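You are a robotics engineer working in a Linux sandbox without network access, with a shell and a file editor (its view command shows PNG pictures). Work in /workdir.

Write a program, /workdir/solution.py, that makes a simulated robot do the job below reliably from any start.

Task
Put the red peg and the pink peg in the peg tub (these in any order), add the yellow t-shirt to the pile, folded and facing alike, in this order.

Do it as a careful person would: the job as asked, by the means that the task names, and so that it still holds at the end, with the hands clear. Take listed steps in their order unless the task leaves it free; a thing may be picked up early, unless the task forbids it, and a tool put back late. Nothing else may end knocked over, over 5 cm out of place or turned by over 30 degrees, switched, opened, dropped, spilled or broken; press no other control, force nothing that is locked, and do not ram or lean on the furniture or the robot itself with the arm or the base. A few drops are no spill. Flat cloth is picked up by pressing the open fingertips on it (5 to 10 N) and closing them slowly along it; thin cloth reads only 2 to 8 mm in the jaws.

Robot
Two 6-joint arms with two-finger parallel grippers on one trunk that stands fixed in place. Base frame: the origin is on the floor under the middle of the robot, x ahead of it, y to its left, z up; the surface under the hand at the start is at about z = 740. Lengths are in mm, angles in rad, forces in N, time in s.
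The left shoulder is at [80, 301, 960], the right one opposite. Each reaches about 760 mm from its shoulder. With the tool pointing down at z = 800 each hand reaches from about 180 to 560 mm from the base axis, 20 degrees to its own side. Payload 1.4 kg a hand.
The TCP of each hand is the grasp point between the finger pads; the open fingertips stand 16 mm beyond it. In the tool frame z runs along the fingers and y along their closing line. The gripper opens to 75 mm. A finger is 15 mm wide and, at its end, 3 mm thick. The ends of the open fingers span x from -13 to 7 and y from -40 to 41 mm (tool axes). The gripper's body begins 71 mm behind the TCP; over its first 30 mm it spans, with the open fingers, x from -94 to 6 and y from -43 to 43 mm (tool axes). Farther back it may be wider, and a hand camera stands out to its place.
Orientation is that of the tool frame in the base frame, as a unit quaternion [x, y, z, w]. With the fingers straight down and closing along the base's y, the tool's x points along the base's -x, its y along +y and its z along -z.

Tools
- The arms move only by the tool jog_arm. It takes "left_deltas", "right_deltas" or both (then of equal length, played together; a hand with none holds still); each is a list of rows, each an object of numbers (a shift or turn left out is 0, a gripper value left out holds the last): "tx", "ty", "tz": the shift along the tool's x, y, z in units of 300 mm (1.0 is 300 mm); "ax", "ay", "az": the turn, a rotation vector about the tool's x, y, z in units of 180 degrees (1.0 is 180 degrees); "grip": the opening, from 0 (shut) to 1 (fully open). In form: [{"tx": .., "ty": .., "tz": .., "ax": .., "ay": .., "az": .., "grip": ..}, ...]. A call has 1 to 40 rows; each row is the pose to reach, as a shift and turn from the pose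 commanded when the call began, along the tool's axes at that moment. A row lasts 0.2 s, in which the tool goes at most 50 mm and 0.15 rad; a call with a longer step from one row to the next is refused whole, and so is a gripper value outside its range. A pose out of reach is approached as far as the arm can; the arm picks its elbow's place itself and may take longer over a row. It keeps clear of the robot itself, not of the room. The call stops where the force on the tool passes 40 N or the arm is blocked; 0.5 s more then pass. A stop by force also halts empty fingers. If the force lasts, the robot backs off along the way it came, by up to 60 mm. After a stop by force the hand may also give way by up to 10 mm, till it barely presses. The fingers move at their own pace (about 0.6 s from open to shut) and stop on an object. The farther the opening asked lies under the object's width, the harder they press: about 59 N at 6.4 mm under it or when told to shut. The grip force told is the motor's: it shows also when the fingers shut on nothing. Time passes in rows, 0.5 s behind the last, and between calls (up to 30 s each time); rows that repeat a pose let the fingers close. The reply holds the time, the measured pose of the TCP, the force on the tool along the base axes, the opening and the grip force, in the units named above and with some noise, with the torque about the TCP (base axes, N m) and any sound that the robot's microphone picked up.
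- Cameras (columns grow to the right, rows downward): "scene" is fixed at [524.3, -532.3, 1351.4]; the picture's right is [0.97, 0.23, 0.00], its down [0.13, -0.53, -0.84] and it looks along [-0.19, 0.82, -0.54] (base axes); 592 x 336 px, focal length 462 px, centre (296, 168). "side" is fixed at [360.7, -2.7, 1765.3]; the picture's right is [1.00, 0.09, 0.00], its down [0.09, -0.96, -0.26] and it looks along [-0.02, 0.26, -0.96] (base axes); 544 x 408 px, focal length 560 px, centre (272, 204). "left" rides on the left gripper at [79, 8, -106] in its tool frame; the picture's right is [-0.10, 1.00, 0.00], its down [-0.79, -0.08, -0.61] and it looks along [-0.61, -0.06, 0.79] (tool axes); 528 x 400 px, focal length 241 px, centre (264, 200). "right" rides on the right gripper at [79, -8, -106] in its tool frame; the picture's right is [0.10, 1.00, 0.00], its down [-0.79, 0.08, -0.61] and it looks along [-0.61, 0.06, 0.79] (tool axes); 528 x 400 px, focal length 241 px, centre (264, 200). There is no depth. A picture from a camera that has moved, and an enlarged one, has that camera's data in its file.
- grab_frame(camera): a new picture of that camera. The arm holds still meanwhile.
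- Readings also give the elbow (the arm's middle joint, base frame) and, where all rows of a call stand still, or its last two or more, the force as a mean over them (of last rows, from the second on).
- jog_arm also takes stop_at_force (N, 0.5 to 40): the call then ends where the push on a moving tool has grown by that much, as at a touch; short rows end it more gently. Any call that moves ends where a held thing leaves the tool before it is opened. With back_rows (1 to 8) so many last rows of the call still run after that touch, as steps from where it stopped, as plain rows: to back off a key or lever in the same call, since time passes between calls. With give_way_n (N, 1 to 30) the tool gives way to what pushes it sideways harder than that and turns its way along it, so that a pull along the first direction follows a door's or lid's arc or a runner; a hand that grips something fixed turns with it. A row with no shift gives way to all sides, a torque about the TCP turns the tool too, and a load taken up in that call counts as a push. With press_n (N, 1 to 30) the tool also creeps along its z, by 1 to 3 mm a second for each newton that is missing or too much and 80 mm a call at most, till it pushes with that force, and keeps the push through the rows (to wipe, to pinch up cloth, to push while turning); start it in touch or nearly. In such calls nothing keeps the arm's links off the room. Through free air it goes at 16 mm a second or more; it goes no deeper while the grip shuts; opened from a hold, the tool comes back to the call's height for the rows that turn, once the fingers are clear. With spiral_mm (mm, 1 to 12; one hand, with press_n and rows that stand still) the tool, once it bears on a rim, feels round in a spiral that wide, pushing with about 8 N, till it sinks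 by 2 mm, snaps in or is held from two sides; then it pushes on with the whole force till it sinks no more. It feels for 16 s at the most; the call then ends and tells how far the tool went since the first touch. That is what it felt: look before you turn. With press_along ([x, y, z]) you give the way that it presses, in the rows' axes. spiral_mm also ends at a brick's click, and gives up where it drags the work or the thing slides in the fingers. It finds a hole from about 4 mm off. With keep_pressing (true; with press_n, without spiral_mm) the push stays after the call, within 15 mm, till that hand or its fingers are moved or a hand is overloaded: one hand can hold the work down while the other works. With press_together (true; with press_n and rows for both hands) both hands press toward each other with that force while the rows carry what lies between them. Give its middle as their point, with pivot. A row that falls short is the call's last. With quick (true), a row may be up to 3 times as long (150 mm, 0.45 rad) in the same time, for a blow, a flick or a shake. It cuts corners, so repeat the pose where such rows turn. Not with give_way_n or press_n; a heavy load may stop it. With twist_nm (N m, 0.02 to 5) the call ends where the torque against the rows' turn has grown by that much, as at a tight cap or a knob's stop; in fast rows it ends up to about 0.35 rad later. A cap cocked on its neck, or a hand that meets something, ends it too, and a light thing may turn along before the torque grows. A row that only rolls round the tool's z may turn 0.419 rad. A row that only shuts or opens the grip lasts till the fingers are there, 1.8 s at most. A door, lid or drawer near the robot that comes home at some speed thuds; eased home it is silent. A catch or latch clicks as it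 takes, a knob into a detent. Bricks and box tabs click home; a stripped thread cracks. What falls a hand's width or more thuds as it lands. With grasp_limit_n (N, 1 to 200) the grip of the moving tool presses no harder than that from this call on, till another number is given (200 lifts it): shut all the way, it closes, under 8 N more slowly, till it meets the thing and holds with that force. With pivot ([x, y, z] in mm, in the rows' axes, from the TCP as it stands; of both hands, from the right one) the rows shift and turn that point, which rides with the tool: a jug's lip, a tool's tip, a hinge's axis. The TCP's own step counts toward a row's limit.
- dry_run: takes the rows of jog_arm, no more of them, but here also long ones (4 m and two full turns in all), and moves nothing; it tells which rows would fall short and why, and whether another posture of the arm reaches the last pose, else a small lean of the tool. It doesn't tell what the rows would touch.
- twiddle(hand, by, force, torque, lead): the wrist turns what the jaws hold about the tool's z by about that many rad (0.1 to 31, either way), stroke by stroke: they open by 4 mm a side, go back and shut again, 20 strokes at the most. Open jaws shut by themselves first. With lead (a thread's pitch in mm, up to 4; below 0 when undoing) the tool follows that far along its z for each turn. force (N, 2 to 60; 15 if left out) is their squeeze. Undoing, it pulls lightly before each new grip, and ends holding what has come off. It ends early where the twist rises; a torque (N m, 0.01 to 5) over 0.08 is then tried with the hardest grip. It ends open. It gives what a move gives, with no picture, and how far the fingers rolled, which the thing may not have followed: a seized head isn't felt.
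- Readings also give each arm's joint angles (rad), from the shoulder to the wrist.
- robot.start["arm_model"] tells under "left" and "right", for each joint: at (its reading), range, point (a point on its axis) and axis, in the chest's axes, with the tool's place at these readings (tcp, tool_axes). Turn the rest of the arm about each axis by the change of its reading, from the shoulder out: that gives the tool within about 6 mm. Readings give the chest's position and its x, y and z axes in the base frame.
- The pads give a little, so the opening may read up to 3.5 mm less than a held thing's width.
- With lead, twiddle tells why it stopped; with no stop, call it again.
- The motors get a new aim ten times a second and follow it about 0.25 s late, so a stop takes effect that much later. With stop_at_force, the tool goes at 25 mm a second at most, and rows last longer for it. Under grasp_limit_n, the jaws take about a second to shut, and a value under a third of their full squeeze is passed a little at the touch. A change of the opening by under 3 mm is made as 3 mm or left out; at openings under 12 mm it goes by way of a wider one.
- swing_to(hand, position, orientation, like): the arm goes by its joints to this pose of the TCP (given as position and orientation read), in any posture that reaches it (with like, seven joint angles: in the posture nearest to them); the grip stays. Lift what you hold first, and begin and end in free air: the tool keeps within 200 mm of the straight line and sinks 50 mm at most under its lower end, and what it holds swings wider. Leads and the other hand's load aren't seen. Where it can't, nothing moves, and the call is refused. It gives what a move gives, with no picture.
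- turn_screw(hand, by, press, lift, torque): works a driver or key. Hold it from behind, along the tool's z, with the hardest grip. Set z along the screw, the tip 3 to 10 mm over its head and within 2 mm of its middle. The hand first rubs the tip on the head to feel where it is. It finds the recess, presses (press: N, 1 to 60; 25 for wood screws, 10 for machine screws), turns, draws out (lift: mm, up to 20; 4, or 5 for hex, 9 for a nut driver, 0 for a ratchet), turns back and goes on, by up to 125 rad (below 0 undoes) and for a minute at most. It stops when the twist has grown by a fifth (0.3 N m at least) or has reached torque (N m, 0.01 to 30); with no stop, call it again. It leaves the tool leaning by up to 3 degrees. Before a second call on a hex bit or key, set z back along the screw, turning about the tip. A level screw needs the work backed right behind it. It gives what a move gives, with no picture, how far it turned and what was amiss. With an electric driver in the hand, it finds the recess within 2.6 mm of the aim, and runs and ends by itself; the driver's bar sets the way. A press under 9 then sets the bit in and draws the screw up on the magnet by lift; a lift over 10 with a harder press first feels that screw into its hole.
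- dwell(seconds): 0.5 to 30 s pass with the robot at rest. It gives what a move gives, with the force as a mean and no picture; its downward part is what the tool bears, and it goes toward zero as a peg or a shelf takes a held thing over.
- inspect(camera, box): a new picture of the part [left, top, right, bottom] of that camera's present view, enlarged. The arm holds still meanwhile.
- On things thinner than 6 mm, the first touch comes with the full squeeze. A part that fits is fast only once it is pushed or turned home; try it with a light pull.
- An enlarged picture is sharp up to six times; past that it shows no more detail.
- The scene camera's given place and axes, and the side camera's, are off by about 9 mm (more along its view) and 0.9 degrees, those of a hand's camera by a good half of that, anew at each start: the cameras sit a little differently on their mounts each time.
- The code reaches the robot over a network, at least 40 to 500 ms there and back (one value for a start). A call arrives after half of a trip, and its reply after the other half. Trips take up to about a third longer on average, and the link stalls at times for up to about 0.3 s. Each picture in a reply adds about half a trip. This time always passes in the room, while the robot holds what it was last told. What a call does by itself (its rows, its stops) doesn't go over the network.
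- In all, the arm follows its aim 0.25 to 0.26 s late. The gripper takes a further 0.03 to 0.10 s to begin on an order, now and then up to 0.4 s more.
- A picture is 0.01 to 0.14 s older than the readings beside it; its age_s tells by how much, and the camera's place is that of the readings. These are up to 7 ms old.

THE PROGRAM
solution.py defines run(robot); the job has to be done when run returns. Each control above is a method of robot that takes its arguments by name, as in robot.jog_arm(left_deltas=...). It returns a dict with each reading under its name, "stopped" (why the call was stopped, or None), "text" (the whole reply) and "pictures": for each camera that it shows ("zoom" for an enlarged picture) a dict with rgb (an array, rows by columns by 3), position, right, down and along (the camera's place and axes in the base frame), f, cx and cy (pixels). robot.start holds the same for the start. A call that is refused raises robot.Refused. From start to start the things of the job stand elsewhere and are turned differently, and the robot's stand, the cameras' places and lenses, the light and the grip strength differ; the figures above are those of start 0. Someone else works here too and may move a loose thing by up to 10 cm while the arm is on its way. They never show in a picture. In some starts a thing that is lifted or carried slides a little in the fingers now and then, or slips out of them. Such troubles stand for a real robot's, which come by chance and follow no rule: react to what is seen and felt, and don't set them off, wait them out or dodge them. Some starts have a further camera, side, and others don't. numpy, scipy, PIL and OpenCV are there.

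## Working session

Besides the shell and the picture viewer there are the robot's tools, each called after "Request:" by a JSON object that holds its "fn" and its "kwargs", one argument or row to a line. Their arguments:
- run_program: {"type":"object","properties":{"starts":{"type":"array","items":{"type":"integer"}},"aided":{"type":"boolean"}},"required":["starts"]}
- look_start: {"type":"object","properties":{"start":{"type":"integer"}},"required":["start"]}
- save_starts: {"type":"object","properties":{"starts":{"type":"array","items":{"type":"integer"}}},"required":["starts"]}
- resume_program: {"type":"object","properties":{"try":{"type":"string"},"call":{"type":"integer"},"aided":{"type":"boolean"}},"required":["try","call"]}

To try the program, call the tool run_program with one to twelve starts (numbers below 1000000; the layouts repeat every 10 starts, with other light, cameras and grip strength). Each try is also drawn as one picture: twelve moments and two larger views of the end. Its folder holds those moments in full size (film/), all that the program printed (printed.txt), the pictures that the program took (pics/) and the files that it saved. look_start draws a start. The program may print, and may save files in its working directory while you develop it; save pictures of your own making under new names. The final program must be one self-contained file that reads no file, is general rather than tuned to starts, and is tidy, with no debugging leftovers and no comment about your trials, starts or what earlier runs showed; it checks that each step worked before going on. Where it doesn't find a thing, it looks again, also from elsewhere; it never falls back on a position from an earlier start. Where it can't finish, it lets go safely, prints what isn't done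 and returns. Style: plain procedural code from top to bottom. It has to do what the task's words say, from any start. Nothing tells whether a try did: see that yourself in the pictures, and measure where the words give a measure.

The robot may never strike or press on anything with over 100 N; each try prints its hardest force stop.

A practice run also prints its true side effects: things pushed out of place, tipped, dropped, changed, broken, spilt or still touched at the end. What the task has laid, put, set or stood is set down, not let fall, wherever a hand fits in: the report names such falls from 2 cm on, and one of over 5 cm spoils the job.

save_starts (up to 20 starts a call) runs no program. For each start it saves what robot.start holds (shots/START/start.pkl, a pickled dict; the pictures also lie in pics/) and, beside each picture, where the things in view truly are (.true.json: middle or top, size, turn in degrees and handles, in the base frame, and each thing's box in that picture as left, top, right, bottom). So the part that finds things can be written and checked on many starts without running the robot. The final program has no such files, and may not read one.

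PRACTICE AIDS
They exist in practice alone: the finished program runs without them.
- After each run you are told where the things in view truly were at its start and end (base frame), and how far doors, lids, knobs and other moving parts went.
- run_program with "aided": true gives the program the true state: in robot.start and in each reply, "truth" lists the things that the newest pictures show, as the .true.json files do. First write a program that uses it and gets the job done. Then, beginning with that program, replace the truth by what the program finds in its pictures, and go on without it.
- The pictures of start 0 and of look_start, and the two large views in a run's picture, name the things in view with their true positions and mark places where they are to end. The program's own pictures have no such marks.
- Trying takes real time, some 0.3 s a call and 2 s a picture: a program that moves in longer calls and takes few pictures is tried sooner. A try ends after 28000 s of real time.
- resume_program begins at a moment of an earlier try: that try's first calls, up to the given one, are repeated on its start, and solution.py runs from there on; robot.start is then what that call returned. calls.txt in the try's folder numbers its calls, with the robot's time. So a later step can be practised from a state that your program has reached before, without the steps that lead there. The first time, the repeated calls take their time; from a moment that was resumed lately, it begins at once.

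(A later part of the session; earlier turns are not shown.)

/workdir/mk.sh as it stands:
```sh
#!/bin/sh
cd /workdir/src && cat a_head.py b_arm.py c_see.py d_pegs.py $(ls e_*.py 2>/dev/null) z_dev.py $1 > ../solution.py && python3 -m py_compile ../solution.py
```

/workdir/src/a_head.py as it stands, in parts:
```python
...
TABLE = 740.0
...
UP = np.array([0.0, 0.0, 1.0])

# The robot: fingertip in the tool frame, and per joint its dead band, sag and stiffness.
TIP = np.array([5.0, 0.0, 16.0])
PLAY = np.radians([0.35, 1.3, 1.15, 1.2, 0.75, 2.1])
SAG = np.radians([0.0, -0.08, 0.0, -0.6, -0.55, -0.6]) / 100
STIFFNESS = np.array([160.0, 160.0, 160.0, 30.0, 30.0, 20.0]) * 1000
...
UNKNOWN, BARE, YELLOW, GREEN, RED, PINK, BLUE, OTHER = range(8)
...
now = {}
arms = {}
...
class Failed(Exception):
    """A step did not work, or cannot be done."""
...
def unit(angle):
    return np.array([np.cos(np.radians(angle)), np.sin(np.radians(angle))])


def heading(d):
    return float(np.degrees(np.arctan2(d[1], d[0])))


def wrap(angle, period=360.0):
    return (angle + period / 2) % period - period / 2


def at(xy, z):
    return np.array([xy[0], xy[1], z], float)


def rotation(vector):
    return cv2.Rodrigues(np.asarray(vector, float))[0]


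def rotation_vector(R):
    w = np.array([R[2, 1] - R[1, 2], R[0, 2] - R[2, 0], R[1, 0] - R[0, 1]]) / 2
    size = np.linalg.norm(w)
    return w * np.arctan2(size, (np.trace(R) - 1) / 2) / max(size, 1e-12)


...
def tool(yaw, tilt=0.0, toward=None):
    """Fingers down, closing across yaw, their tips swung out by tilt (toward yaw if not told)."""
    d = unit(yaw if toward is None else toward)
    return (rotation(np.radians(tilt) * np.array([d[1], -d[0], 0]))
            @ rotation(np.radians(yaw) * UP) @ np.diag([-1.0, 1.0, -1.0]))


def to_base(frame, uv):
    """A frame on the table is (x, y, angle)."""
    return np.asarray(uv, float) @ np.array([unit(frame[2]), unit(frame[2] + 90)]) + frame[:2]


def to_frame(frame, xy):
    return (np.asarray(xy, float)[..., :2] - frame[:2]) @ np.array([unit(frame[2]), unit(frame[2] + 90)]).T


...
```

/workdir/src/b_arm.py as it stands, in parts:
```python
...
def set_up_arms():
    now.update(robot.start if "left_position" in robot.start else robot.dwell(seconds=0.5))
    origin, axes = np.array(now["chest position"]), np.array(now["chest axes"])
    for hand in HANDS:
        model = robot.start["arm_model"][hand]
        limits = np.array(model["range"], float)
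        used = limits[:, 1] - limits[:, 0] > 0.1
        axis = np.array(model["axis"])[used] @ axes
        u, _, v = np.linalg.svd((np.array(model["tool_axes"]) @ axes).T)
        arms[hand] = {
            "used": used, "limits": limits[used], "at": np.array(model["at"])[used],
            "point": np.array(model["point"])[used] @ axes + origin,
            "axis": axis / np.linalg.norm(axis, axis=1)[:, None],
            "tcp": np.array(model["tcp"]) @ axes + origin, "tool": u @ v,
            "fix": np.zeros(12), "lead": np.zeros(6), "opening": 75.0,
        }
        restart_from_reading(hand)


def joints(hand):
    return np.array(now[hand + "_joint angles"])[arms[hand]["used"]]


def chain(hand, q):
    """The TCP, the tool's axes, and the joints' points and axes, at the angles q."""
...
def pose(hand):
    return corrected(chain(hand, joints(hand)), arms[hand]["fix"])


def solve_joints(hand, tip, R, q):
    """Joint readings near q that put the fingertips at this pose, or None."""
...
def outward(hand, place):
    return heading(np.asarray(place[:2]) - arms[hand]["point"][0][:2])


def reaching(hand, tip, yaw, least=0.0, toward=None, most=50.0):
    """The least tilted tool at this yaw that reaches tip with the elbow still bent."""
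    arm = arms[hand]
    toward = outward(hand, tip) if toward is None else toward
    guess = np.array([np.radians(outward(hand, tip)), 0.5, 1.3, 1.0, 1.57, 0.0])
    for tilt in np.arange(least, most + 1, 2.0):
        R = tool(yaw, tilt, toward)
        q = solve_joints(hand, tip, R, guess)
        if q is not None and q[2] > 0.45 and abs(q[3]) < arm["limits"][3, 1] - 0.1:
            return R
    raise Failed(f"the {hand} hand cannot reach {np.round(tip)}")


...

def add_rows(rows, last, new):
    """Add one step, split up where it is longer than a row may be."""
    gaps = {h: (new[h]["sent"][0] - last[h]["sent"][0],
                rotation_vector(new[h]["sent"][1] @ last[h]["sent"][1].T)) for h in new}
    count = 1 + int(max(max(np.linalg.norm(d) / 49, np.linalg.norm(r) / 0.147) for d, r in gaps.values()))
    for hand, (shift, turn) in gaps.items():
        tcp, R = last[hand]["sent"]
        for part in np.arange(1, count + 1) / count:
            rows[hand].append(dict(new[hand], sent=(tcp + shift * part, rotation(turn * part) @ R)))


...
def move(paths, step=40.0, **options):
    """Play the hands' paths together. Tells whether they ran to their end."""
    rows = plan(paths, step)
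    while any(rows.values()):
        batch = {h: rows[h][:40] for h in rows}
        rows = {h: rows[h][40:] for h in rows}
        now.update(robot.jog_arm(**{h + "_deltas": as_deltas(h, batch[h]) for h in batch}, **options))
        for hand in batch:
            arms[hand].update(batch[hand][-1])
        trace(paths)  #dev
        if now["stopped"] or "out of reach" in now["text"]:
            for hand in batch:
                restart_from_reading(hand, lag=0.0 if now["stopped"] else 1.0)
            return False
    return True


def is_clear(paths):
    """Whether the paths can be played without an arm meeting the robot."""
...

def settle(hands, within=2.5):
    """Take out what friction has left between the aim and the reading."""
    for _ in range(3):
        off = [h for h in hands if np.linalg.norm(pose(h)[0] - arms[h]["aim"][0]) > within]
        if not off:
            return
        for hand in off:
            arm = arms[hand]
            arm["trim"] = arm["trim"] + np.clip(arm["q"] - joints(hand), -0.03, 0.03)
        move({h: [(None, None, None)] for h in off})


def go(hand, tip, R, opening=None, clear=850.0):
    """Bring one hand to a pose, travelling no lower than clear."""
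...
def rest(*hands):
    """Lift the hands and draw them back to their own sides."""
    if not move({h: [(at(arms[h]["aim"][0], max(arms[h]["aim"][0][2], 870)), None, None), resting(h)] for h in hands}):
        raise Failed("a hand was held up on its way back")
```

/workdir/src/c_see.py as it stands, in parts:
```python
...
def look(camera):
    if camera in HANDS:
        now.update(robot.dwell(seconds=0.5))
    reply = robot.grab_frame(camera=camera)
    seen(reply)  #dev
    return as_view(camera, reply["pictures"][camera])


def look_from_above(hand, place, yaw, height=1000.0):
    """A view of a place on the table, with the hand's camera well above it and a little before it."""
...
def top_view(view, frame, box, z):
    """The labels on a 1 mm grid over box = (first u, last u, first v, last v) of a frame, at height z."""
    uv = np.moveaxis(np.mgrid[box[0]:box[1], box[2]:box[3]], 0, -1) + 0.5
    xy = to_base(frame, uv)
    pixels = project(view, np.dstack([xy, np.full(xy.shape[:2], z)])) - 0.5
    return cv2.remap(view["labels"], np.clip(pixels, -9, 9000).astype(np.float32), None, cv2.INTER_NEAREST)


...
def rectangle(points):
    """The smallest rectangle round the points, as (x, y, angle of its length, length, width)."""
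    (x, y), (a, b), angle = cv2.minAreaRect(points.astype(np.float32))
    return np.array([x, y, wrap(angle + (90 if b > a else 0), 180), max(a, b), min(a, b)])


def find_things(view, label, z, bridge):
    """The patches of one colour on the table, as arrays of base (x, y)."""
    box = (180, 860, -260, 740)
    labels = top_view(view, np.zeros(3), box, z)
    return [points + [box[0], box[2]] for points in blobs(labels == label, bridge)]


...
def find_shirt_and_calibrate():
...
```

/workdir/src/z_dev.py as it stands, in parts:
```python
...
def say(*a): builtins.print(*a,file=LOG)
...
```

View /workdir/v/p.png

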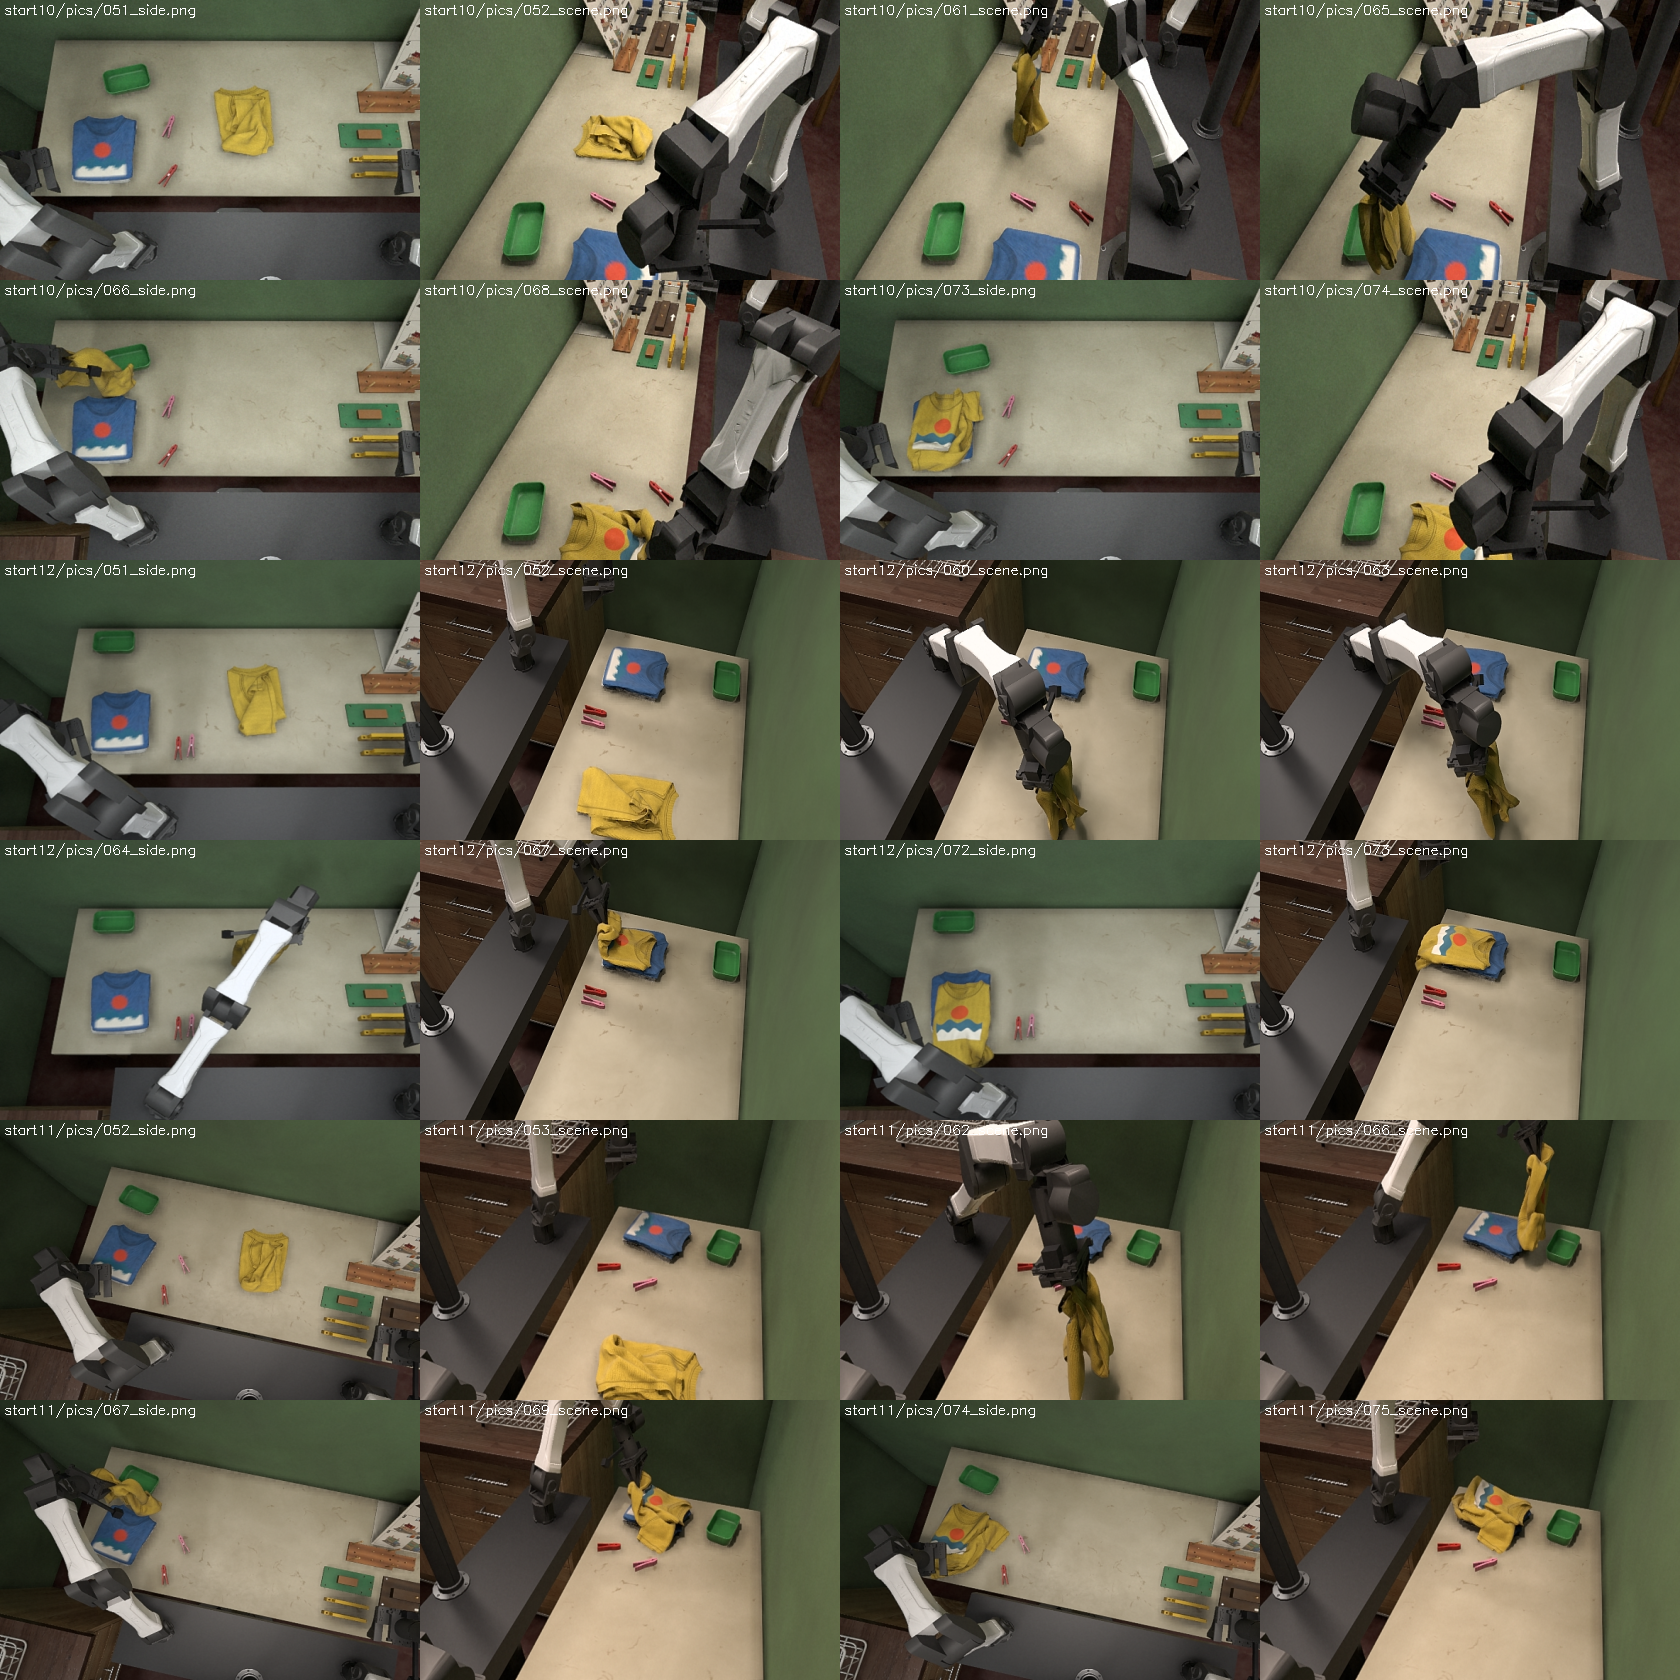

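```bash
cd /workdir && python3 - <<'EOF'
import re
p='src/a_head.py'; s=open(p).read()
s=s.replace('''# The robot: fingertip in the tool frame, and per joint its dead band, sag and stiffness.
TIP = np.array([5.0, 0.0, 16.0])
PLAY = np.radians([0.35, 1.3, 1.15, 1.2, 0.75, 2.1])
''','''# The robot: the fingertip in the tool frame, and per joint its dead band (which grows with
# the arm's reach), how far it droops past its command, its unread sag and its stiffness.
TIP = np.array([5.0, 0.0, 16.0])
PLAY = np.radians([0.43, 0.46, 1.1, 1.4, 0.85, 1.0])
PLAY_PER_REACH = np.radians([0.0, 0.29, 0.0, 0.0, 0.0, 0.0]) / 100
DROOP = np.radians([0.0, 0.2, 0.22, 0.0, 0.0, 0.0])
''')
open(p,'w').write(s)
p='src/b_arm.py'; s=open(p).read()
a=s.index('def reaching('); b=s.index('def add_rows(')
s=s[:a]+'''def reaching(hand, tip, yaw, least=0.0, toward=None, most=52.0):
    """The least tilted tool at this yaw that reaches tip with the elbow still well bent."""
    arm = arms[hand]
    toward = outward(hand, tip) if toward is None else toward
    guess = np.array([np.radians(outward(hand, tip)), 0.5, 1.3, 1.0, 1.57, 0.0])
    for tilt in np.arange(least, most + 1, 2.0):
        R = tool(yaw, tilt, toward)
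        q = solve_joints(hand, tip, R, guess)
        if q is not None and q[2] > 0.75 - tilt / 170 and abs(q[3]) < arm["limits"][3, 1] - 0.1:
            return R
    raise Failed(f"the {hand} hand cannot reach {np.round(tip)}")


def command(hand, q, lead, push):
    """The pose to send so that the joints come to q from the side that lead tells, pushing down."""
    tcp, R, points, axes = chain(hand, q)
    play = PLAY + PLAY_PER_REACH * np.linalg.norm((tcp - points[0])[:2])
    load = -push * np.cross(axes, tcp + R @ TIP - points)[:, 2] / STIFFNESS
    limits = arms[hand]["limits"]
    return chain(hand, np.clip(q + play * lead - DROOP + load, limits[:, 0] + 0.01, limits[:, 1] - 0.01))[:2]


def aim_at_reading(hand):
    arms[hand].update(q=joints(hand), aim=pose(hand), lead=np.zeros(6), push=0.0)


def restart_from_reading(hand):
    aim_at_reading(hand)
    arms[hand]["sent"] = chain(hand, joints(hand))[:2]


def plan(paths, step):
    """Cut the paths into rows. Gives per hand a list of its states, one a row.

    A path is a list of (tip, tool, opening) or (tip, tool, opening, downward push); None keeps a
    value. Each joint is commanded ahead of its motion by its dead band.
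    """
    state = {h: {k: arms[h][k] for k in ("aim", "q", "lead", "push", "opening", "sent")} for h in paths}
    rows = {h: [] for h in paths}
    for goals, longest in zip(zip(*paths.values()), np.resize(step, 99)):
        legs, count = {}, 1
        for hand, (tip, R, opening, *push) in zip(paths, goals):
            old = state[hand]
            shift = np.zeros(3) if tip is None else np.asarray(tip, float) - old["aim"][0]
            turn = np.zeros(3) if R is None else rotation_vector(R @ old["aim"][1].T)
            legs[hand] = (old, shift, turn, old["opening"] if opening is None else opening, push[0] if push else 0.0)
            count = max(count, int(np.ceil(max(np.linalg.norm(shift) / longest, np.linalg.norm(turn) / 0.125) - 1e-6)))
        for part in np.arange(1, count + 1) / count:
            new = {}
            for hand, (old, shift, turn, opening, push) in legs.items():
                aim = old["aim"][0] + shift * part, rotation(turn * part) @ old["aim"][1]
                q = solve_joints(hand, *aim, state[hand]["q"])
                if q is None:
                    raise Failed(f"the {hand} hand cannot reach {np.round(aim[0])}")
                lead = np.clip(state[hand]["lead"] + (q - state[hand]["q"]) / 0.004, -1, 1)
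                push = old["push"] + (push - old["push"]) * part
                new[hand] = dict(aim=aim, q=q, lead=lead, push=push, opening=opening, sent=command(hand, q, lead, push))
            add_rows(rows, state, new)
            state = new
    return rows


'''+s[b:]
s=s.replace('''                restart_from_reading(hand, lag=0.0 if now["stopped"] else 1.0)''','''                restart_from_reading(hand)''')
s=s.replace('''"fix": np.zeros(12), "lead": np.zeros(6), "opening": 75.0,''','''"fix": np.zeros(12), "opening": 75.0,''')
s=s.replace('''    """Play the hands' paths together. Tells whether they ran to their end."""''','''    """Play the hands' paths together, step mm a row (or a step for each leg); True if they ran to their end."""''')
a=s.index('def settle('); b=s.index('def go(')
s=s[:a]+'''def settle(hands, within=3.5):
    """Take out what friction has left between the aim and the reading."""
    for _ in range(2):
        paths = {h: [(*arms[h]["aim"], None)] for h in hands
                 if np.linalg.norm(pose(h)[0] - arms[h]["aim"][0]) > within}
        if not paths:
            return
        for hand in paths:
            aim_at_reading(hand)
        move(paths)


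'''+s[b:]
open(p,'w').write(s)
EOF
cat > src/d_pegs.py <<'EOF'

# ---------------------------------------------------------------- pegs

PEG_HEIGHT = 16.0
TUB_RIM = TABLE + 35
PILE_TOP = TABLE + 42
SEARCH_PLACES = ((360, 310), (600, 450), (380, 500), (540, 220), (380, 60), (560, -60), (560, 620))


def nearest(candidates, near):
    return min(candidates, key=lambda c: np.linalg.norm(c[:2] - near[:2])) if candidates else None


def is_whole(view, thing, z):
    """Whether nothing hides the border of a rectangle."""
    length, width = int(thing[3] / 2) + 6, int(thing[4] / 2) + 6
    return np.mean(top_view(view, thing[:3], (-length, length, -width, width), z) == UNKNOWN) < 0.02


def see_peg(view, colour, near, z=TABLE + PEG_HEIGHT / 2, shortest=62):
    """The peg of this colour as a rectangle along its middle line, or None."""
    pegs = []
    for points in find_things(view, colour, z, 9):
        frame = np.r_[points.mean(0), wrap(heading(np.linalg.eigh(np.cov(points.T))[1][:, 1]), 180)]
        u, v = to_frame(frame, points).T
        if shortest < np.ptp(u) < 110 and np.ptp(v) < 36:
            pegs.append(np.r_[to_base(frame, ((u.min() + u.max()) / 2, 0)), frame[2], np.ptp(u), np.ptp(v)])
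    return nearest(pegs, near)


def see_tub(view, near):
    """The tub's rim as a rectangle, or None."""
    tubs = [rectangle(points) for points in find_things(view, GREEN, TUB_RIM, 13) if len(points) > 5000]
    return nearest([t for t in tubs if 100 < t[3] < 175 and 60 < t[4] < 125 and t[1] > -100], near)


def see_pile(view, near):
    """The top of the pile as a rectangle, or None."""
    piles = [rectangle(points) for points in find_things(view, BLUE, PILE_TOP, 25) if len(points) > 12000]
    return nearest([p for p in piles if p[3] < 290 and p[4] < 260], near)


def search(name, see, near, yaw, z, height):
    """Look where a thing is expected, then from other places, till it lies wholly in view."""
    places = [near] + list(SEARCH_PLACES)
    for attempt in range(14):
        if not places:
            break
        place = places.pop(0)
        try:
            view = look_from_above("left", place, yaw + (0, 30, -30)[attempt % 3], height)
        except Failed:
            continue
        found = see(view, near)
        if found is not None and is_whole(view, found, z) and np.linalg.norm(found[:2] - place[:2]) < 70:
            return view, found
        if found is None and attempt == 0:
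            found = see(look("scene"), near)
        if found is not None:
            places.insert(0, found)
    raise Failed(f"the {name} was not found")


def find_tub(near):
    return search("peg tub", see_tub, near, 70, TUB_RIM, 940)


def find_pile(near):
    return search("pile", see_pile, near, 10, PILE_TOP, 1010)


def release_pose(tub, across):
    """The pose for letting go of a peg in the tub: as low as the fingers fit in over its near wall."""
    out = outward("left", tub)
    side = unit(tub[2] + 90) * np.sign(unit(tub[2] + 90) @ unit(out))
    place, choices = tub[:2] + side * across, []
    for off in (0, -15, 15, -28, 28):
        for yaw in (tub[2] + off - 180, tub[2] + off, tub[2] + off + 180):
            if not -60 <= yaw - out <= 108:
                continue
            try:
                R = reaching("left", at(place, TABLE + 20), yaw)
            except Failed:
                continue
            roll = np.degrees(np.arctan2(R[:2, 2] @ side, -R[2, 2]))
            pitch = np.degrees(np.arcsin(-R[2, 0]))
            gap = 44 + across - 14 * np.cos(np.radians(roll))
            z = max(TABLE + 8 + 11 * abs(R[2, 1]) + 0.6 * max(pitch - 24, 0),
                    TUB_RIM + 2 + 14 * np.sin(np.radians(roll)) - gap * np.tan(np.radians(70 - max(roll, 0))))
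            choices.append((z + 0.15 * abs(off) + 0.2 * abs(pitch), at(place, z), yaw, pitch))
    if not choices:
        raise Failed("the peg tub is out of reach")
    return min(choices, key=lambda c: c[0])[1:]


def holds_peg():
    return 6 < now["left_grip_width"] < 30


def pick_peg(name, colour, near, pitch, pile):
    """Take the peg by its middle, the tool pitched as it will be in the tub as far as there is room."""
    for _ in range(4):
        view, peg = search(name, lambda view, near: see_peg(view, colour, near), near, 0, TABLE, 900)
        floor = TABLE
        if np.all(np.abs(to_frame(pile, peg)) < pile[3:] / 2):
            floor = PILE_TOP
            peg = nearest([p for p in (see_peg(view, colour, peg, floor + PEG_HEIGHT / 2, 45), peg) if p is not None][:1], peg)
        for tilt in np.arange(min(pitch, 24), -25, -8):
            grip = at(peg[:2] + unit(peg[2]) * tilt / 10, floor + 4)
            try:
                R = reaching("left", grip + UP * 45, peg[2], tilt, peg[2])
            except Failed:
                R = reaching("left", grip + UP * 45, peg[2])
            path = [(at(grip, 860), reaching("left", at(grip, 860), peg[2]), 36.0), (grip + UP * 45, R, None)]
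            if is_clear({"left": path + [(grip, R, None)]}):
                break
        else:
            raise Failed(f"the {name} is out of reach")
        move({"left": path}, step=(40, 20))
        near, again = peg, see_peg(look("left"), colour, peg, floor + PEG_HEIGHT / 2, 40)
        say(name, peg.round(), None if again is None else again.round())  #dev
        if again is not None and np.all(np.abs(to_frame(peg, again)) < (22, 7)) and abs(wrap(again[2] - peg[2], 180)) < 14:
            break
    grip[:2] += unit(peg[2] + 90) * (0 if again is None else np.clip(to_frame(peg, again)[1], -7, 7))
    if move({"left": [(grip + UP * 24, R, None), (grip, R, None)]}, step=7):
        settle(["left"], 6)
        move({"left": [(None, None, 0.0)]}, grasp_limit_n=25)
    move({"left": [(grip + UP * 25, None, None), (at(grip, PILE_TOP + 45), path[0][1], None)]}, step=25)
    return peg, holds_peg()


def place_peg(tub, across, pile):
    """Carry the peg round the pile to the tub, see that the tub is still there, and set the peg down in it."""
    for _ in range(3):
        tip, yaw, _ = release_pose(tub, across)
        above = at(tip[:2] - unit(outward("left", tip)) * 25, TUB_RIM + 65)
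        corner = np.array([min(tip[0], pile[0] + 170), min(tip[1], pile[1] - 130), PILE_TOP + 45])
        way = [corner, above] if arms["left"]["aim"][0][0] < corner[0] - 60 else [above]
        if not move({"left": [(p, reaching("left", p, yaw), None) for p in way]}, step=35) or not holds_peg():
            return tub
        labels = top_view(look("left"), tub[:3], (-60, 60, -36, 36), TUB_RIM - 8)
        say("tub", tub.round(), np.bincount(labels.ravel(), minlength=8))  #dev
        if np.mean(labels == GREEN) > 0.2 and np.mean(labels == BARE) < 0.1:
            break
        tub = find_tub(tub)[1]
    tip, yaw, _ = release_pose(tub, across)
    R = reaching("left", tip + UP * 5, yaw)
    over = at(tip[:2] - unit(outward("left", tip)) * 6, TUB_RIM + 25)
    move({"left": [(over, reaching("left", over, yaw), None), (tip, R, None)]}, step=(15, 8))
    settle(["left"], 8)
    move({"left": [(None, None, now["left_grip_width"] + 10), (None, None, None),
                   (tip - R[:, 2] * 25 + UP * 15, None, None), (above, reaching("left", above, yaw), None)]},
         step=20, grasp_limit_n=200)
    return tub


def is_in_tub(view, colour, tub):
    return (top_view(view, tub[:3], (-66, 66, -42, 42), TABLE + 20) == colour).sum() > 120


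def put_pegs_in_tub(pile):
    """Gives the names of the pegs that are not in the tub."""
    pegs = {"red peg": (RED, 14), "pink peg": (PINK, -9)}
    view, tub = find_tub(np.array(SEARCH_PLACES[1], float))
    for name, (colour, across) in pegs.items():
        peg = np.array(SEARCH_PLACES[0], float)
        for _ in range(5):
            if is_in_tub(view, colour, tub):
                break
            peg, held = pick_peg(name, colour, peg, release_pose(tub, across)[2], pile)
            if held:
                view, tub = find_tub(place_peg(tub, across, pile))
    return [name for name, (colour, _) in pegs.items() if not is_in_tub(view, colour, tub)]
EOF
cat > src/x1.py <<'EOF'
def main():
    set_up_arms()
    frame=find_shirt_and_calibrate()
    pile=find_pile(np.array(SEARCH_PLACES[2],float))[1]; say('pile',pile.round())
    say('missing',put_pegs_in_tub(pile))
    pile=find_pile(pile)[1]; say('pile',pile.round())
    rest('left')
EOF
./mk.sh x1.py && echo ok
```

```text
ok
```

Request:
{"fn": "run_program", "kwargs": {
  "starts": [20,21,22,23,24,25,26,27,28,29],
  "aided": true
}}

```text
start 20: the program ran to its end; ended at 137 s after 92 calls; force stops 0; side effects: none; picture: runs/014_start20/film.png
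truly, at the start (base frame, mm): red peg middle [286.0, 262.0, 748.0], turned -32.0 degrees; peg tub middle [621.0, 403.0, 757.0], turned -75.0 degrees; pink peg middle [453.0, 266.0, 748.0], turned -16.0 degrees; yellow t-shirt middle [491.0, 50.0, 742.0], its own corners (two of the hem, then the upper outer ends) [[260.0, -117.0, 742.0], [260.0, 216.0, 742.0], [606.0, 302.0, 743.0], [606.0, -202.0, 743.0]], the middle of its top edge [694.0, 50.0, 742.0], 100% lying open; folded blue t-shirt middle [375.0, 452.0, 771.0], turned -88.0 degrees; folded white t-shirt middle [374.0, 456.0, 750.0], turned -91.0 degrees; side panel middle [285.0, -345.0, 768.0], turned -90.0 degrees; side panel middle [337.0, -345.0, 768.0], turned -90.0 degrees; green roof middle [425.0, -341.0, 750.0], turned -90.0 degrees
truly, at the end (base frame, mm): red peg middle [633.0, 406.0, 752.0], turned 107.0 degrees; peg tub middle [621.0, 403.0, 757.0], turned -74.0 degrees; pink peg middle [608.0, 401.0, 752.0], turned 105.0 degrees; yellow t-shirt middle [491.0, 50.0, 742.0], its own corners (two of the hem, then the upper outer ends) [[260.0, -117.0, 742.0], [260.0, 216.0, 742.0], [606.0, 302.0, 743.0], [606.0, -202.0, 743.0]], the middle of its top edge [694.0, 50.0, 742.0], 100% lying open; side panel middle [285.0, -345.0, 768.0], turned -90.0 degrees; side panel middle [337.0, -345.0, 768.0], turned -90.0 degrees; folded blue t-shirt middle [375.0, 452.0, 771.0], turned -88.0 degrees; folded white t-shirt middle [374.0, 456.0, 750.0], turned -91.0 degrees; long bench middle [295.0, -500.0, 749.0], turned -90.0 degrees; green roof middle [425.0, -341.0, 750.0], turned -90.0 degrees; long bench middle [295.0, -615.0, 749.0], turned -90.0 degrees; floor board middle [548.0, -445.0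, 779.0], turned -90.0 degrees; driver seat middle [295.0, -710.0, 757.0], turned -90.0 degrees; windscreen frame middle [295.0, -765.0, 768.0], turned -90.0 degrees

start 21: the program ran to its end; ended at 129 s after 93 calls; force stops 0; side effects: none; picture: runs/014_start21/film.png
truly, at the start (base frame, mm): red peg middle [249.0, 363.0, 748.0], turned 19.0 degrees; peg tub middle [612.0, 552.0, 757.0], turned 76.0 degrees; pink peg middle [387.0, 326.0, 748.0], turned 36.0 degrees; yellow t-shirt middle [441.0, 100.0, 742.0], its own corners (two of the hem, then the upper outer ends) [[209.0, -67.0, 742.0], [210.0, 266.0, 742.0], [556.0, 352.0, 743.0], [556.0, -153.0, 743.0]], the middle of its top edge [644.0, 100.0, 742.0], 100% lying open; folded blue t-shirt middle [378.0, 548.0, 771.0], turned -101.0 degrees; folded white t-shirt middle [376.0, 548.0, 750.0], turned -104.0 degrees; side panel middle [287.0, -295.0, 768.0], turned -90.0 degrees; side panel middle [235.0, -295.0, 768.0], turned -90.0 degrees; green roof middle [375.0, -291.0, 750.0], turned -90.0 degrees
truly, at the end (base frame, mm): red peg middle [625.0, 554.0, 752.0], turned 80.0 degrees; peg tub middle [609.0, 551.0, 757.0], turned 79.0 degrees; pink peg middle [585.0, 551.0, 753.0], turned 83.0 degrees; yellow t-shirt middle [441.0, 100.0, 742.0], its own corners (two of the hem, then the upper outer ends) [[209.0, -67.0, 742.0], [210.0, 266.0, 742.0], [556.0, 352.0, 743.0], [556.0, -153.0, 743.0]], the middle of its top edge [644.0, 100.0, 742.0], 100% lying open; side panel middle [287.0, -295.0, 768.0], turned -90.0 degrees; side panel middle [235.0, -295.0, 768.0], turned -90.0 degrees; long bench middle [245.0, -450.0, 749.0], turned -90.0 degrees; green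 roof middle [375.0, -291.0, 750.0], turned -90.0 degrees; folded blue t-shirt middle [378.0, 548.0, 771.0], turned -101.0 degrees; long bench middle [245.0, -565.0, 749.0], turned -90.0 degrees; folded white t-shirt middle [376.0, 548.0, 750.0], turned -104.0 degrees; floor board middle [498.0, -395.0, 779.0], turned -90.0 degrees; driver seat middle [245.0, -660.0, 757.0], turned -90.0 degrees; windscreen frame middle [245.0, -715.0, 768.0], turned -90.0 degrees; leaflet middle [643.0, -560.0, 873.0], turned -90.0 degrees

start 22: the program ran to its end; ended at 249 s after 153 calls; force stops 0; side effects: none; picture: runs/014_start22/film.png
truly, at the start (base frame, mm): red peg middle [305.0, 283.0, 748.0], turned 0.0 degrees; peg tub middle [717.0, 515.0, 757.0], turned -89.0 degrees; pink peg middle [313.0, 244.0, 748.0], turned -3.0 degrees; yellow t-shirt middle [491.0, 50.0, 742.0], its own corners (two of the hem, then the upper outer ends) [[259.0, -117.0, 742.0], [260.0, 216.0, 742.0], [606.0, 302.0, 743.0], [606.0, -203.0, 743.0]], the middle of its top edge [694.0, 50.0, 742.0], 100% lying open; folded blue t-shirt middle [401.0, 462.0, 771.0], turned -86.0 degrees; folded white t-shirt middle [402.0, 468.0, 750.0], turned -89.0 degrees; side panel middle [285.0, -345.0, 768.0], turned -90.0 degrees; side panel middle [337.0, -345.0, 768.0], turned -90.0 degrees
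truly, at the end (base frame, mm): red peg middle [719.0, 512.0, 752.0], turned 107.0 degrees; peg tub middle [704.0, 513.0, 757.0], turned -85.0 degrees; pink peg middle [696.0, 513.0, 752.0], turned 94.0 degrees; yellow t-shirt middle [491.0, 50.0, 742.0], its own corners (two of the hem, then the upper outer ends) [[259.0, -117.0, 742.0], [260.0, 216.0, 742.0], [606.0, 302.0, 743.0], [606.0, -203.0, 743.0]], the middle of its top edge [694.0, 50.0, 742.0], 100% lying open; side panel middle [285.0, -345.0, 768.0], turned -90.0 degrees; side panel middle [337.0, -345.0, 768.0], turned -90.0 degrees; long bench middle [295.0, -500.0, 749.0], turned -90.0 degrees; green roof middle [425.0, -341.0, 750.0], turned -90.0 degrees; folded blue t-shirt middle [401.0, 462.0, 771.0], turned -86.0 degrees; folded white t-shirt middle [402.0, 468.0, 750.0], turned -89.0 degrees; long bench middle [295.0, -615.0, 749.0], turned -90.0 degrees; floor board middle [548.0, -445.0, 779.0], turned -90.0 degrees; driver seat middle [295.0, -710.0, 757.0], turned -90.0 degrees

start 23: the program ran to its end; ended at 98 s after 75 calls; force stops 0; side effects: none; picture: runs/014_start23/film.png
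truly, at the start (base frame, mm): red peg middle [311.0, 307.0, 748.0], turned 2.0 degrees; peg tub middle [645.0, 447.0, 757.0], turned 120.0 degrees; pink peg middle [416.0, 334.0, 748.0], turned -7.0 degrees; yellow t-shirt middle [491.0, 100.0, 742.0], its own corners (two of the hem, then the upper outer ends) [[259.0, -67.0, 742.0], [260.0, 266.0, 742.0], [606.0, 352.0, 743.0], [606.0, -153.0, 743.0]], the middle of its top edge [694.0, 100.0, 742.0], 100% lying open; folded blue t-shirt middle [384.0, 492.0, 771.0], turned -82.0 degrees; folded white t-shirt middle [384.0, 500.0, 750.0], turned -84.0 degrees; side panel middle [285.0, -295.0, 768.0], turned -90.0 degrees; side panel middle [337.0, -295.0, 768.0], turned -90.0 degrees; green roof middle [425.0, -291.0, 750.0], turned -90.0 degrees
truly, at the end (base frame, mm): red peg middle [311.0, 307.0, 748.0], turned 2.0 degrees; peg tub middle [645.0, 447.0, 757.0], turned 120.0 degrees; pink peg middle [416.0, 334.0, 748.0], turned -7.0 degrees; yellow t-shirt middle [491.0, 100.0, 742.0], its own corners (two of the hem, then the upper outer ends) [[259.0, -67.0, 742.0], [260.0, 266.0, 742.0], [606.0, 352.0, 743.0], [606.0, -153.0, 743.0]], the middle of its top edge [694.0, 100.0, 742.0], 100% lying open; side panel middle [285.0, -295.0, 768.0], turned -90.0 degrees; side panel middle [337.0, -295.0, 768.0], turned -90.0 degrees; long bench middle [295.0, -450.0, 749.0], turned -90.0 degrees; folded blue t-shirt middle [384.0, 492.0, 771.0], turned -82.0 degrees; green roof middle [425.0, -291.0, 750.0], turned -90.0 degrees; folded white t-shirt middle [384.0, 500.0, 750.0], turned -84.0 degrees; long bench middle [295.0, -565.0, 749.0], turned -90.0 degrees; floor board middle [548.0, -395.0, 779.0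], turned -90.0 degrees; driver seat middle [295.0, -660.0, 757.0], turned -90.0 degrees; windscreen frame middle [295.0, -715.0, 768.0], turned -90.0 degrees

start 24: the program ran to its end; ended at 176 s after 113 calls; force stops 0; side effects: none; picture: runs/014_start24/film.png
truly, at the start (base frame, mm): red peg middle [295.0, 330.0, 748.0], turned 8.0 degrees; peg tub middle [663.0, 443.0, 757.0], turned 142.0 degrees; pink peg middle [411.0, 286.0, 748.0], turned -7.0 degrees; yellow t-shirt middle [491.0, 100.0, 742.0], its own corners (two of the hem, then the upper outer ends) [[259.0, -67.0, 742.0], [260.0, 266.0, 742.0], [606.0, 352.0, 743.0], [606.0, -153.0, 743.0]], the middle of its top edge [694.0, 100.0, 742.0], 100% lying open; folded blue t-shirt middle [403.0, 480.0, 771.0], turned -81.0 degrees; folded white t-shirt middle [403.0, 489.0, 750.0], turned -84.0 degrees; side panel middle [285.0, -295.0, 768.0], turned -90.0 degrees; side panel middle [337.0, -295.0, 768.0], turned -90.0 degrees; green roof middle [425.0, -291.0, 750.0], turned -90.0 degrees
truly, at the end (base frame, mm): red peg middle [681.0, 455.0, 752.0], turned -34.0 degrees; peg tub middle [663.0, 441.0, 757.0], turned 140.0 degrees; pink peg middle [654.0, 430.0, 752.0], turned 129.0 degrees; yellow t-shirt middle [491.0, 100.0, 742.0], its own corners (two of the hem, then the upper outer ends) [[259.0, -67.0, 742.0], [260.0, 266.0, 742.0], [606.0, 352.0, 743.0], [606.0, -153.0, 743.0]], the middle of its top edge [694.0, 100.0, 742.0], 100% lying open; side panel middle [285.0, -295.0, 768.0], turned -90.0 degrees; side panel middle [337.0, -295.0, 768.0], turned -90.0 degrees; long bench middle [295.0, -450.0, 749.0], turned -90.0 degrees; folded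 blue t-shirt middle [403.0, 480.0, 771.0], turned -81.0 degrees; folded white t-shirt middle [403.0, 489.0, 750.0], turned -84.0 degrees; green roof middle [425.0, -291.0, 750.0], turned -90.0 degrees; long bench middle [295.0, -565.0, 749.0], turned -90.0 degrees; floor board middle [548.0, -395.0, 779.0], turned -90.0 degrees; driver seat middle [295.0, -660.0, 757.0], turned -90.0 degrees; windscreen frame middle [295.0, -715.0, 768.0], turned -90.0 degrees

start 25: the program ran to its end; ended at 159 s after 103 calls; force stops 0; side effects: none; picture: runs/014_start25/film.png
truly, at the start (base frame, mm): red peg middle [303.0, 308.0, 748.0], turned 7.0 degrees; peg tub middle [664.0, 557.0, 757.0], turned -90.0 degrees; pink peg middle [409.0, 339.0, 748.0], turned 17.0 degrees; yellow t-shirt middle [491.0, 100.0, 742.0], its own corners (two of the hem, then the upper outer ends) [[259.0, -67.0, 742.0], [260.0, 266.0, 742.0], [606.0, 352.0, 743.0], [606.0, -153.0, 743.0]], the middle of its top edge [694.0, 100.0, 742.0], 100% lying open; folded blue t-shirt middle [373.0, 487.0, 771.0], turned -89.0 degrees; folded white t-shirt middle [371.0, 490.0, 750.0], turned -91.0 degrees; side panel middle [285.0, -295.0, 768.0], turned -90.0 degrees; side panel middle [337.0, -295.0, 768.0], turned -90.0 degrees; green roof middle [425.0, -291.0, 750.0], turned -90.0 degrees
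truly, at the end (base frame, mm): red peg middle [657.0, 549.0, 752.0], turned 89.0 degrees; peg tub middle [645.0, 550.0, 757.0], turned -86.0 degrees; pink peg middle [615.0, 553.0, 753.0], turned 94.0 degrees; yellow t-shirt middle [491.0, 100.0, 742.0], its own corners (two of the hem, then the upper outer ends) [[259.0, -67.0, 742.0], [260.0, 266.0, 742.0], [606.0, 352.0, 743.0], [606.0, -153.0, 743.0]], the middle of its top edge [694.0, 100.0, 742.0], 100% lying open; side panel middle [285.0, -295.0, 768.0], turned -90.0 degrees; side panel middle [337.0, -295.0, 768.0], turned -90.0 degrees; long bench middle [295.0, -450.0, 749.0], turned -90.0 degrees; folded blue t-shirt middle [373.0, 487.0, 771.0], turned -89.0 degrees; folded white t-shirt middle [371.0, 490.0, 750.0], turned -91.0 degrees; green roof middle [425.0, -291.0, 750.0], turned -90.0 degrees; long bench middle [295.0, -565.0, 749.0], turned -90.0 degrees; floor board middle [548.0, -395.0, 779.0], turned -90.0 degrees; driver seat middle [295.0, -660.0, 757.0], turned -90.0 degrees

start 26: the program ran to its end; ended at 101 s after 75 calls; force stops 0; side effects: none; picture: runs/014_start26/film.png
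truly, at the start (base frame, mm): red peg middle [276.0, 341.0, 748.0], turned -11.0 degrees; peg tub middle [609.0, 493.0, 757.0], turned -164.0 degrees; pink peg middle [375.0, 341.0, 748.0], turned 0.0 degrees; yellow t-shirt middle [441.0, 150.0, 742.0], its own corners (two of the hem, then the upper outer ends) [[210.0, -17.0, 742.0], [210.0, 316.0, 742.0], [556.0, 402.0, 743.0], [556.0, -103.0, 743.0]], the middle of its top edge [644.0, 150.0, 742.0], 100% lying open; folded blue t-shirt middle [351.0, 541.0, 771.0], turned -90.0 degrees; folded white t-shirt middle [349.0, 543.0, 750.0], turned -93.0 degrees; side panel middle [287.0, -245.0, 768.0], turned -90.0 degrees; side panel middle [235.0, -245.0, 768.0], turned -90.0 degrees; green roof middle [375.0, -241.0, 750.0], turned -90.0 degrees
truly, at the end (base frame, mm): red peg middle [276.0, 341.0, 748.0], turned -11.0 degrees; peg tub middle [609.0, 493.0, 757.0], turned -164.0 degrees; pink peg middle [375.0, 341.0, 748.0], turned 0.0 degrees; yellow t-shirt middle [441.0, 150.0, 742.0], its own corners (two of the hem, then the upper outer ends) [[210.0, -17.0, 742.0], [210.0, 316.0, 742.0], [556.0, 402.0, 743.0], [556.0, -103.0, 743.0]], the middle of its top edge [644.0, 150.0, 742.0], 100% lying open; long bench middle [245.0, -400.0, 749.0], turned -90.0 degrees; side panel middle [287.0, -245.0, 768.0], turned -90.0 degrees; side panel middle [235.0, -245.0, 768.0], turned -90.0 degrees; long bench middle [245.0, -515.0, 749.0], turned -90.0 degrees; green roof middle [375.0, -241.0, 750.0], turned -90.0 degrees; folded blue t-shirt middle [351.0, 541.0, 771.0], turned -90.0 degrees; folded white t-shirt middle [349.0, 543.0, 750.0], turned -93.0 degrees; floor board middle [498.0, -345.0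, 779.0], turned -90.0 degrees; driver seat middle [245.0, -610.0, 757.0], turned -90.0 degrees; windscreen frame middle [245.0, -665.0, 768.0], turned -90.0 degrees; leaflet middle [643.0, -510.0, 873.0], turned -90.0 degrees

start 27: the program ran to its end; ended at 160 s after 96 calls; force stops 0; side effects: none; picture: runs/014_start27/film.png
truly, at the start (base frame, mm): red peg middle [326.0, 288.0, 748.0], turned -3.0 degrees; peg tub middle [620.0, 589.0, 757.0], turned 71.0 degrees; pink peg middle [446.0, 307.0, 748.0], turned 21.0 degrees; yellow t-shirt middle [491.0, 100.0, 742.0], its own corners (two of the hem, then the upper outer ends) [[259.0, -67.0, 742.0], [260.0, 266.0, 742.0], [606.0, 352.0, 743.0], [606.0, -153.0, 743.0]], the middle of its top edge [694.0, 100.0, 742.0], 100% lying open; folded blue t-shirt middle [386.0, 492.0, 771.0], turned -81.0 degrees; folded white t-shirt middle [385.0, 501.0, 750.0], turned -83.0 degrees; side panel middle [285.0, -295.0, 768.0], turned -90.0 degrees; side panel middle [337.0, -295.0, 768.0], turned -90.0 degrees; green roof middle [425.0, -291.0, 750.0], turned -90.0 degrees
truly, at the end (base frame, mm): red peg middle [625.0, 581.0, 752.0], turned 62.0 degrees; peg tub middle [610.0, 590.0, 757.0], turned 71.0 degrees; pink peg middle [599.0, 592.0, 752.0], turned 63.0 degrees; yellow t-shirt middle [491.0, 100.0, 742.0], its own corners (two of the hem, then the upper outer ends) [[259.0, -67.0, 742.0], [260.0, 266.0, 742.0], [606.0, 352.0, 743.0], [606.0, -153.0, 743.0]], the middle of its top edge [694.0, 100.0, 742.0], 100% lying open; side panel middle [285.0, -295.0, 768.0], turned -90.0 degrees; side panel middle [337.0, -295.0, 768.0], turned -90.0 degrees; long bench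 middle [295.0, -450.0, 749.0], turned -90.0 degrees; folded blue t-shirt middle [386.0, 492.0, 771.0], turned -81.0 degrees; folded white t-shirt middle [385.0, 501.0, 750.0], turned -83.0 degrees; green roof middle [425.0, -291.0, 750.0], turned -90.0 degrees; long bench middle [295.0, -565.0, 749.0], turned -90.0 degrees; floor board middle [548.0, -395.0, 779.0], turned -90.0 degrees; driver seat middle [295.0, -660.0, 757.0], turned -90.0 degrees; windscreen frame middle [295.0, -715.0, 768.0], turned -90.0 degrees

start 28: the program ran to its end; ended at 154 s after 107 calls; force stops 0; side effects: none; picture: runs/014_start28/film.png
truly, at the start (base frame, mm): red peg middle [283.0, 376.0, 748.0], turned -16.0 degrees; peg tub middle [704.0, 443.0, 757.0], turned -6.0 degrees; pink peg middle [418.0, 365.0, 748.0], turned 5.0 degrees; yellow t-shirt middle [491.0, 150.0, 742.0], its own corners (two of the hem, then the upper outer ends) [[260.0, -17.0, 742.0], [260.0, 316.0, 742.0], [606.0, 402.0, 743.0], [606.0, -103.0, 743.0]], the middle of its top edge [694.0, 150.0, 742.0], 100% lying open; folded blue t-shirt middle [397.0, 542.0, 771.0], turned -76.0 degrees; folded white t-shirt middle [396.0, 551.0, 750.0], turned -78.0 degrees; side panel middle [285.0, -245.0, 768.0], turned -90.0 degrees; side panel middle [337.0, -245.0, 768.0], turned -90.0 degrees; green roof middle [425.0, -241.0, 750.0], turned -90.0 degrees
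truly, at the end (base frame, mm): red peg middle [718.0, 457.0, 752.0], turned -36.0 degrees; peg tub middle [713.0, 448.0, 757.0], turned -8.0 degrees; pink peg middle [705.0, 442.0, 752.0], turned -29.0 degrees; yellow t-shirt middle [491.0, 150.0, 742.0], its own corners (two of the hem, then the upper outer ends) [[260.0, -17.0, 742.0], [260.0, 316.0, 742.0], [606.0, 402.0, 743.0], [606.0, -103.0, 743.0]], the middle of its top edge [694.0, 150.0, 742.0], 100% lying open; long bench middle [295.0, -400.0, 749.0], turned -90.0 degrees; side panel middle [285.0, -245.0, 768.0], turned -90.0 degrees; side panel middle [337.0, -245.0, 768.0], turned -90.0 degrees; long bench middle [295.0, -515.0, 749.0], turned -90.0 degrees; folded blue t-shirt middle [397.0, 542.0, 771.0], turned -76.0 degrees; green roof middle [425.0, -241.0, 750.0], turned -90.0 degrees; folded white t-shirt middle [396.0, 551.0, 750.0], turned -78.0 degrees; driver seat middle [295.0, -610.0, 757.0], turned -90.0 degrees; floor board middle [548.0, -345.0, 779.0], turned -90.0 degrees; windscreen frame middle [295.0, -665.0, 768.0], turned -90.0 degrees

start 29: the program ran to its end; ended at 131 s after 91 calls; force stops 0; side effects: line peg pink is still touched; picture: runs/014_start29/film.png
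truly, at the start (base frame, mm): red peg middle [277.0, 243.0, 748.0], turned -9.0 degrees; peg tub middle [656.0, 547.0, 757.0], turned 112.0 degrees; pink peg middle [338.0, 290.0, 748.0], turned 0.0 degrees; yellow t-shirt middle [491.0, 50.0, 742.0], its own corners (two of the hem, then the upper outer ends) [[259.0, -117.0, 742.0], [260.0, 216.0, 742.0], [606.0, 302.0, 743.0], [606.0, -203.0, 743.0]], the middle of its top edge [694.0, 50.0, 742.0], 100% lying open; folded blue t-shirt middle [391.0, 433.0, 771.0], turned -82.0 degrees; folded white t-shirt middle [391.0, 441.0, 750.0], turned -85.0 degrees; side panel middle [285.0, -345.0, 768.0], turned -90.0 degrees; side panel middle [337.0, -345.0, 768.0], turned -90.0 degrees
truly, at the end (base frame, mm): red peg middle [658.0, 557.0, 752.0], turned 114.0 degrees; peg tub middle [655.0, 546.0, 757.0], turned 112.0 degrees; pink peg middle [336.0, 288.0, 830.0], turned 0.0 degrees; yellow t-shirt middle [491.0, 50.0, 742.0], its own corners (two of the hem, then the upper outer ends) [[259.0, -117.0, 742.0], [260.0, 216.0, 742.0], [606.0, 302.0, 743.0], [606.0, -203.0, 743.0]], the middle of its top edge [694.0, 50.0, 742.0], 100% lying open; folded blue t-shirt middle [391.0, 433.0, 771.0], turned -82.0 degrees; folded white t-shirt middle [391.0, 441.0, 750.0], turned -85.0 degrees; side panel middle [285.0, -345.0, 768.0], turned -90.0 degrees; side panel middle [337.0, -345.0, 768.0], turned -90.0 degrees; long bench middle [295.0, -500.0, 749.0], turned -90.0 degrees; green roof middle [425.0, -341.0, 750.0], turned -90.0 degrees; long bench middle [295.0, -615.0, 749.0], turned -90.0 degrees; floor board middle [548.0, -445.0, 779.0], turned -90.0 degrees; driver seat middle [295.0, -710.0, 757.0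], turned -90.0 degrees
```

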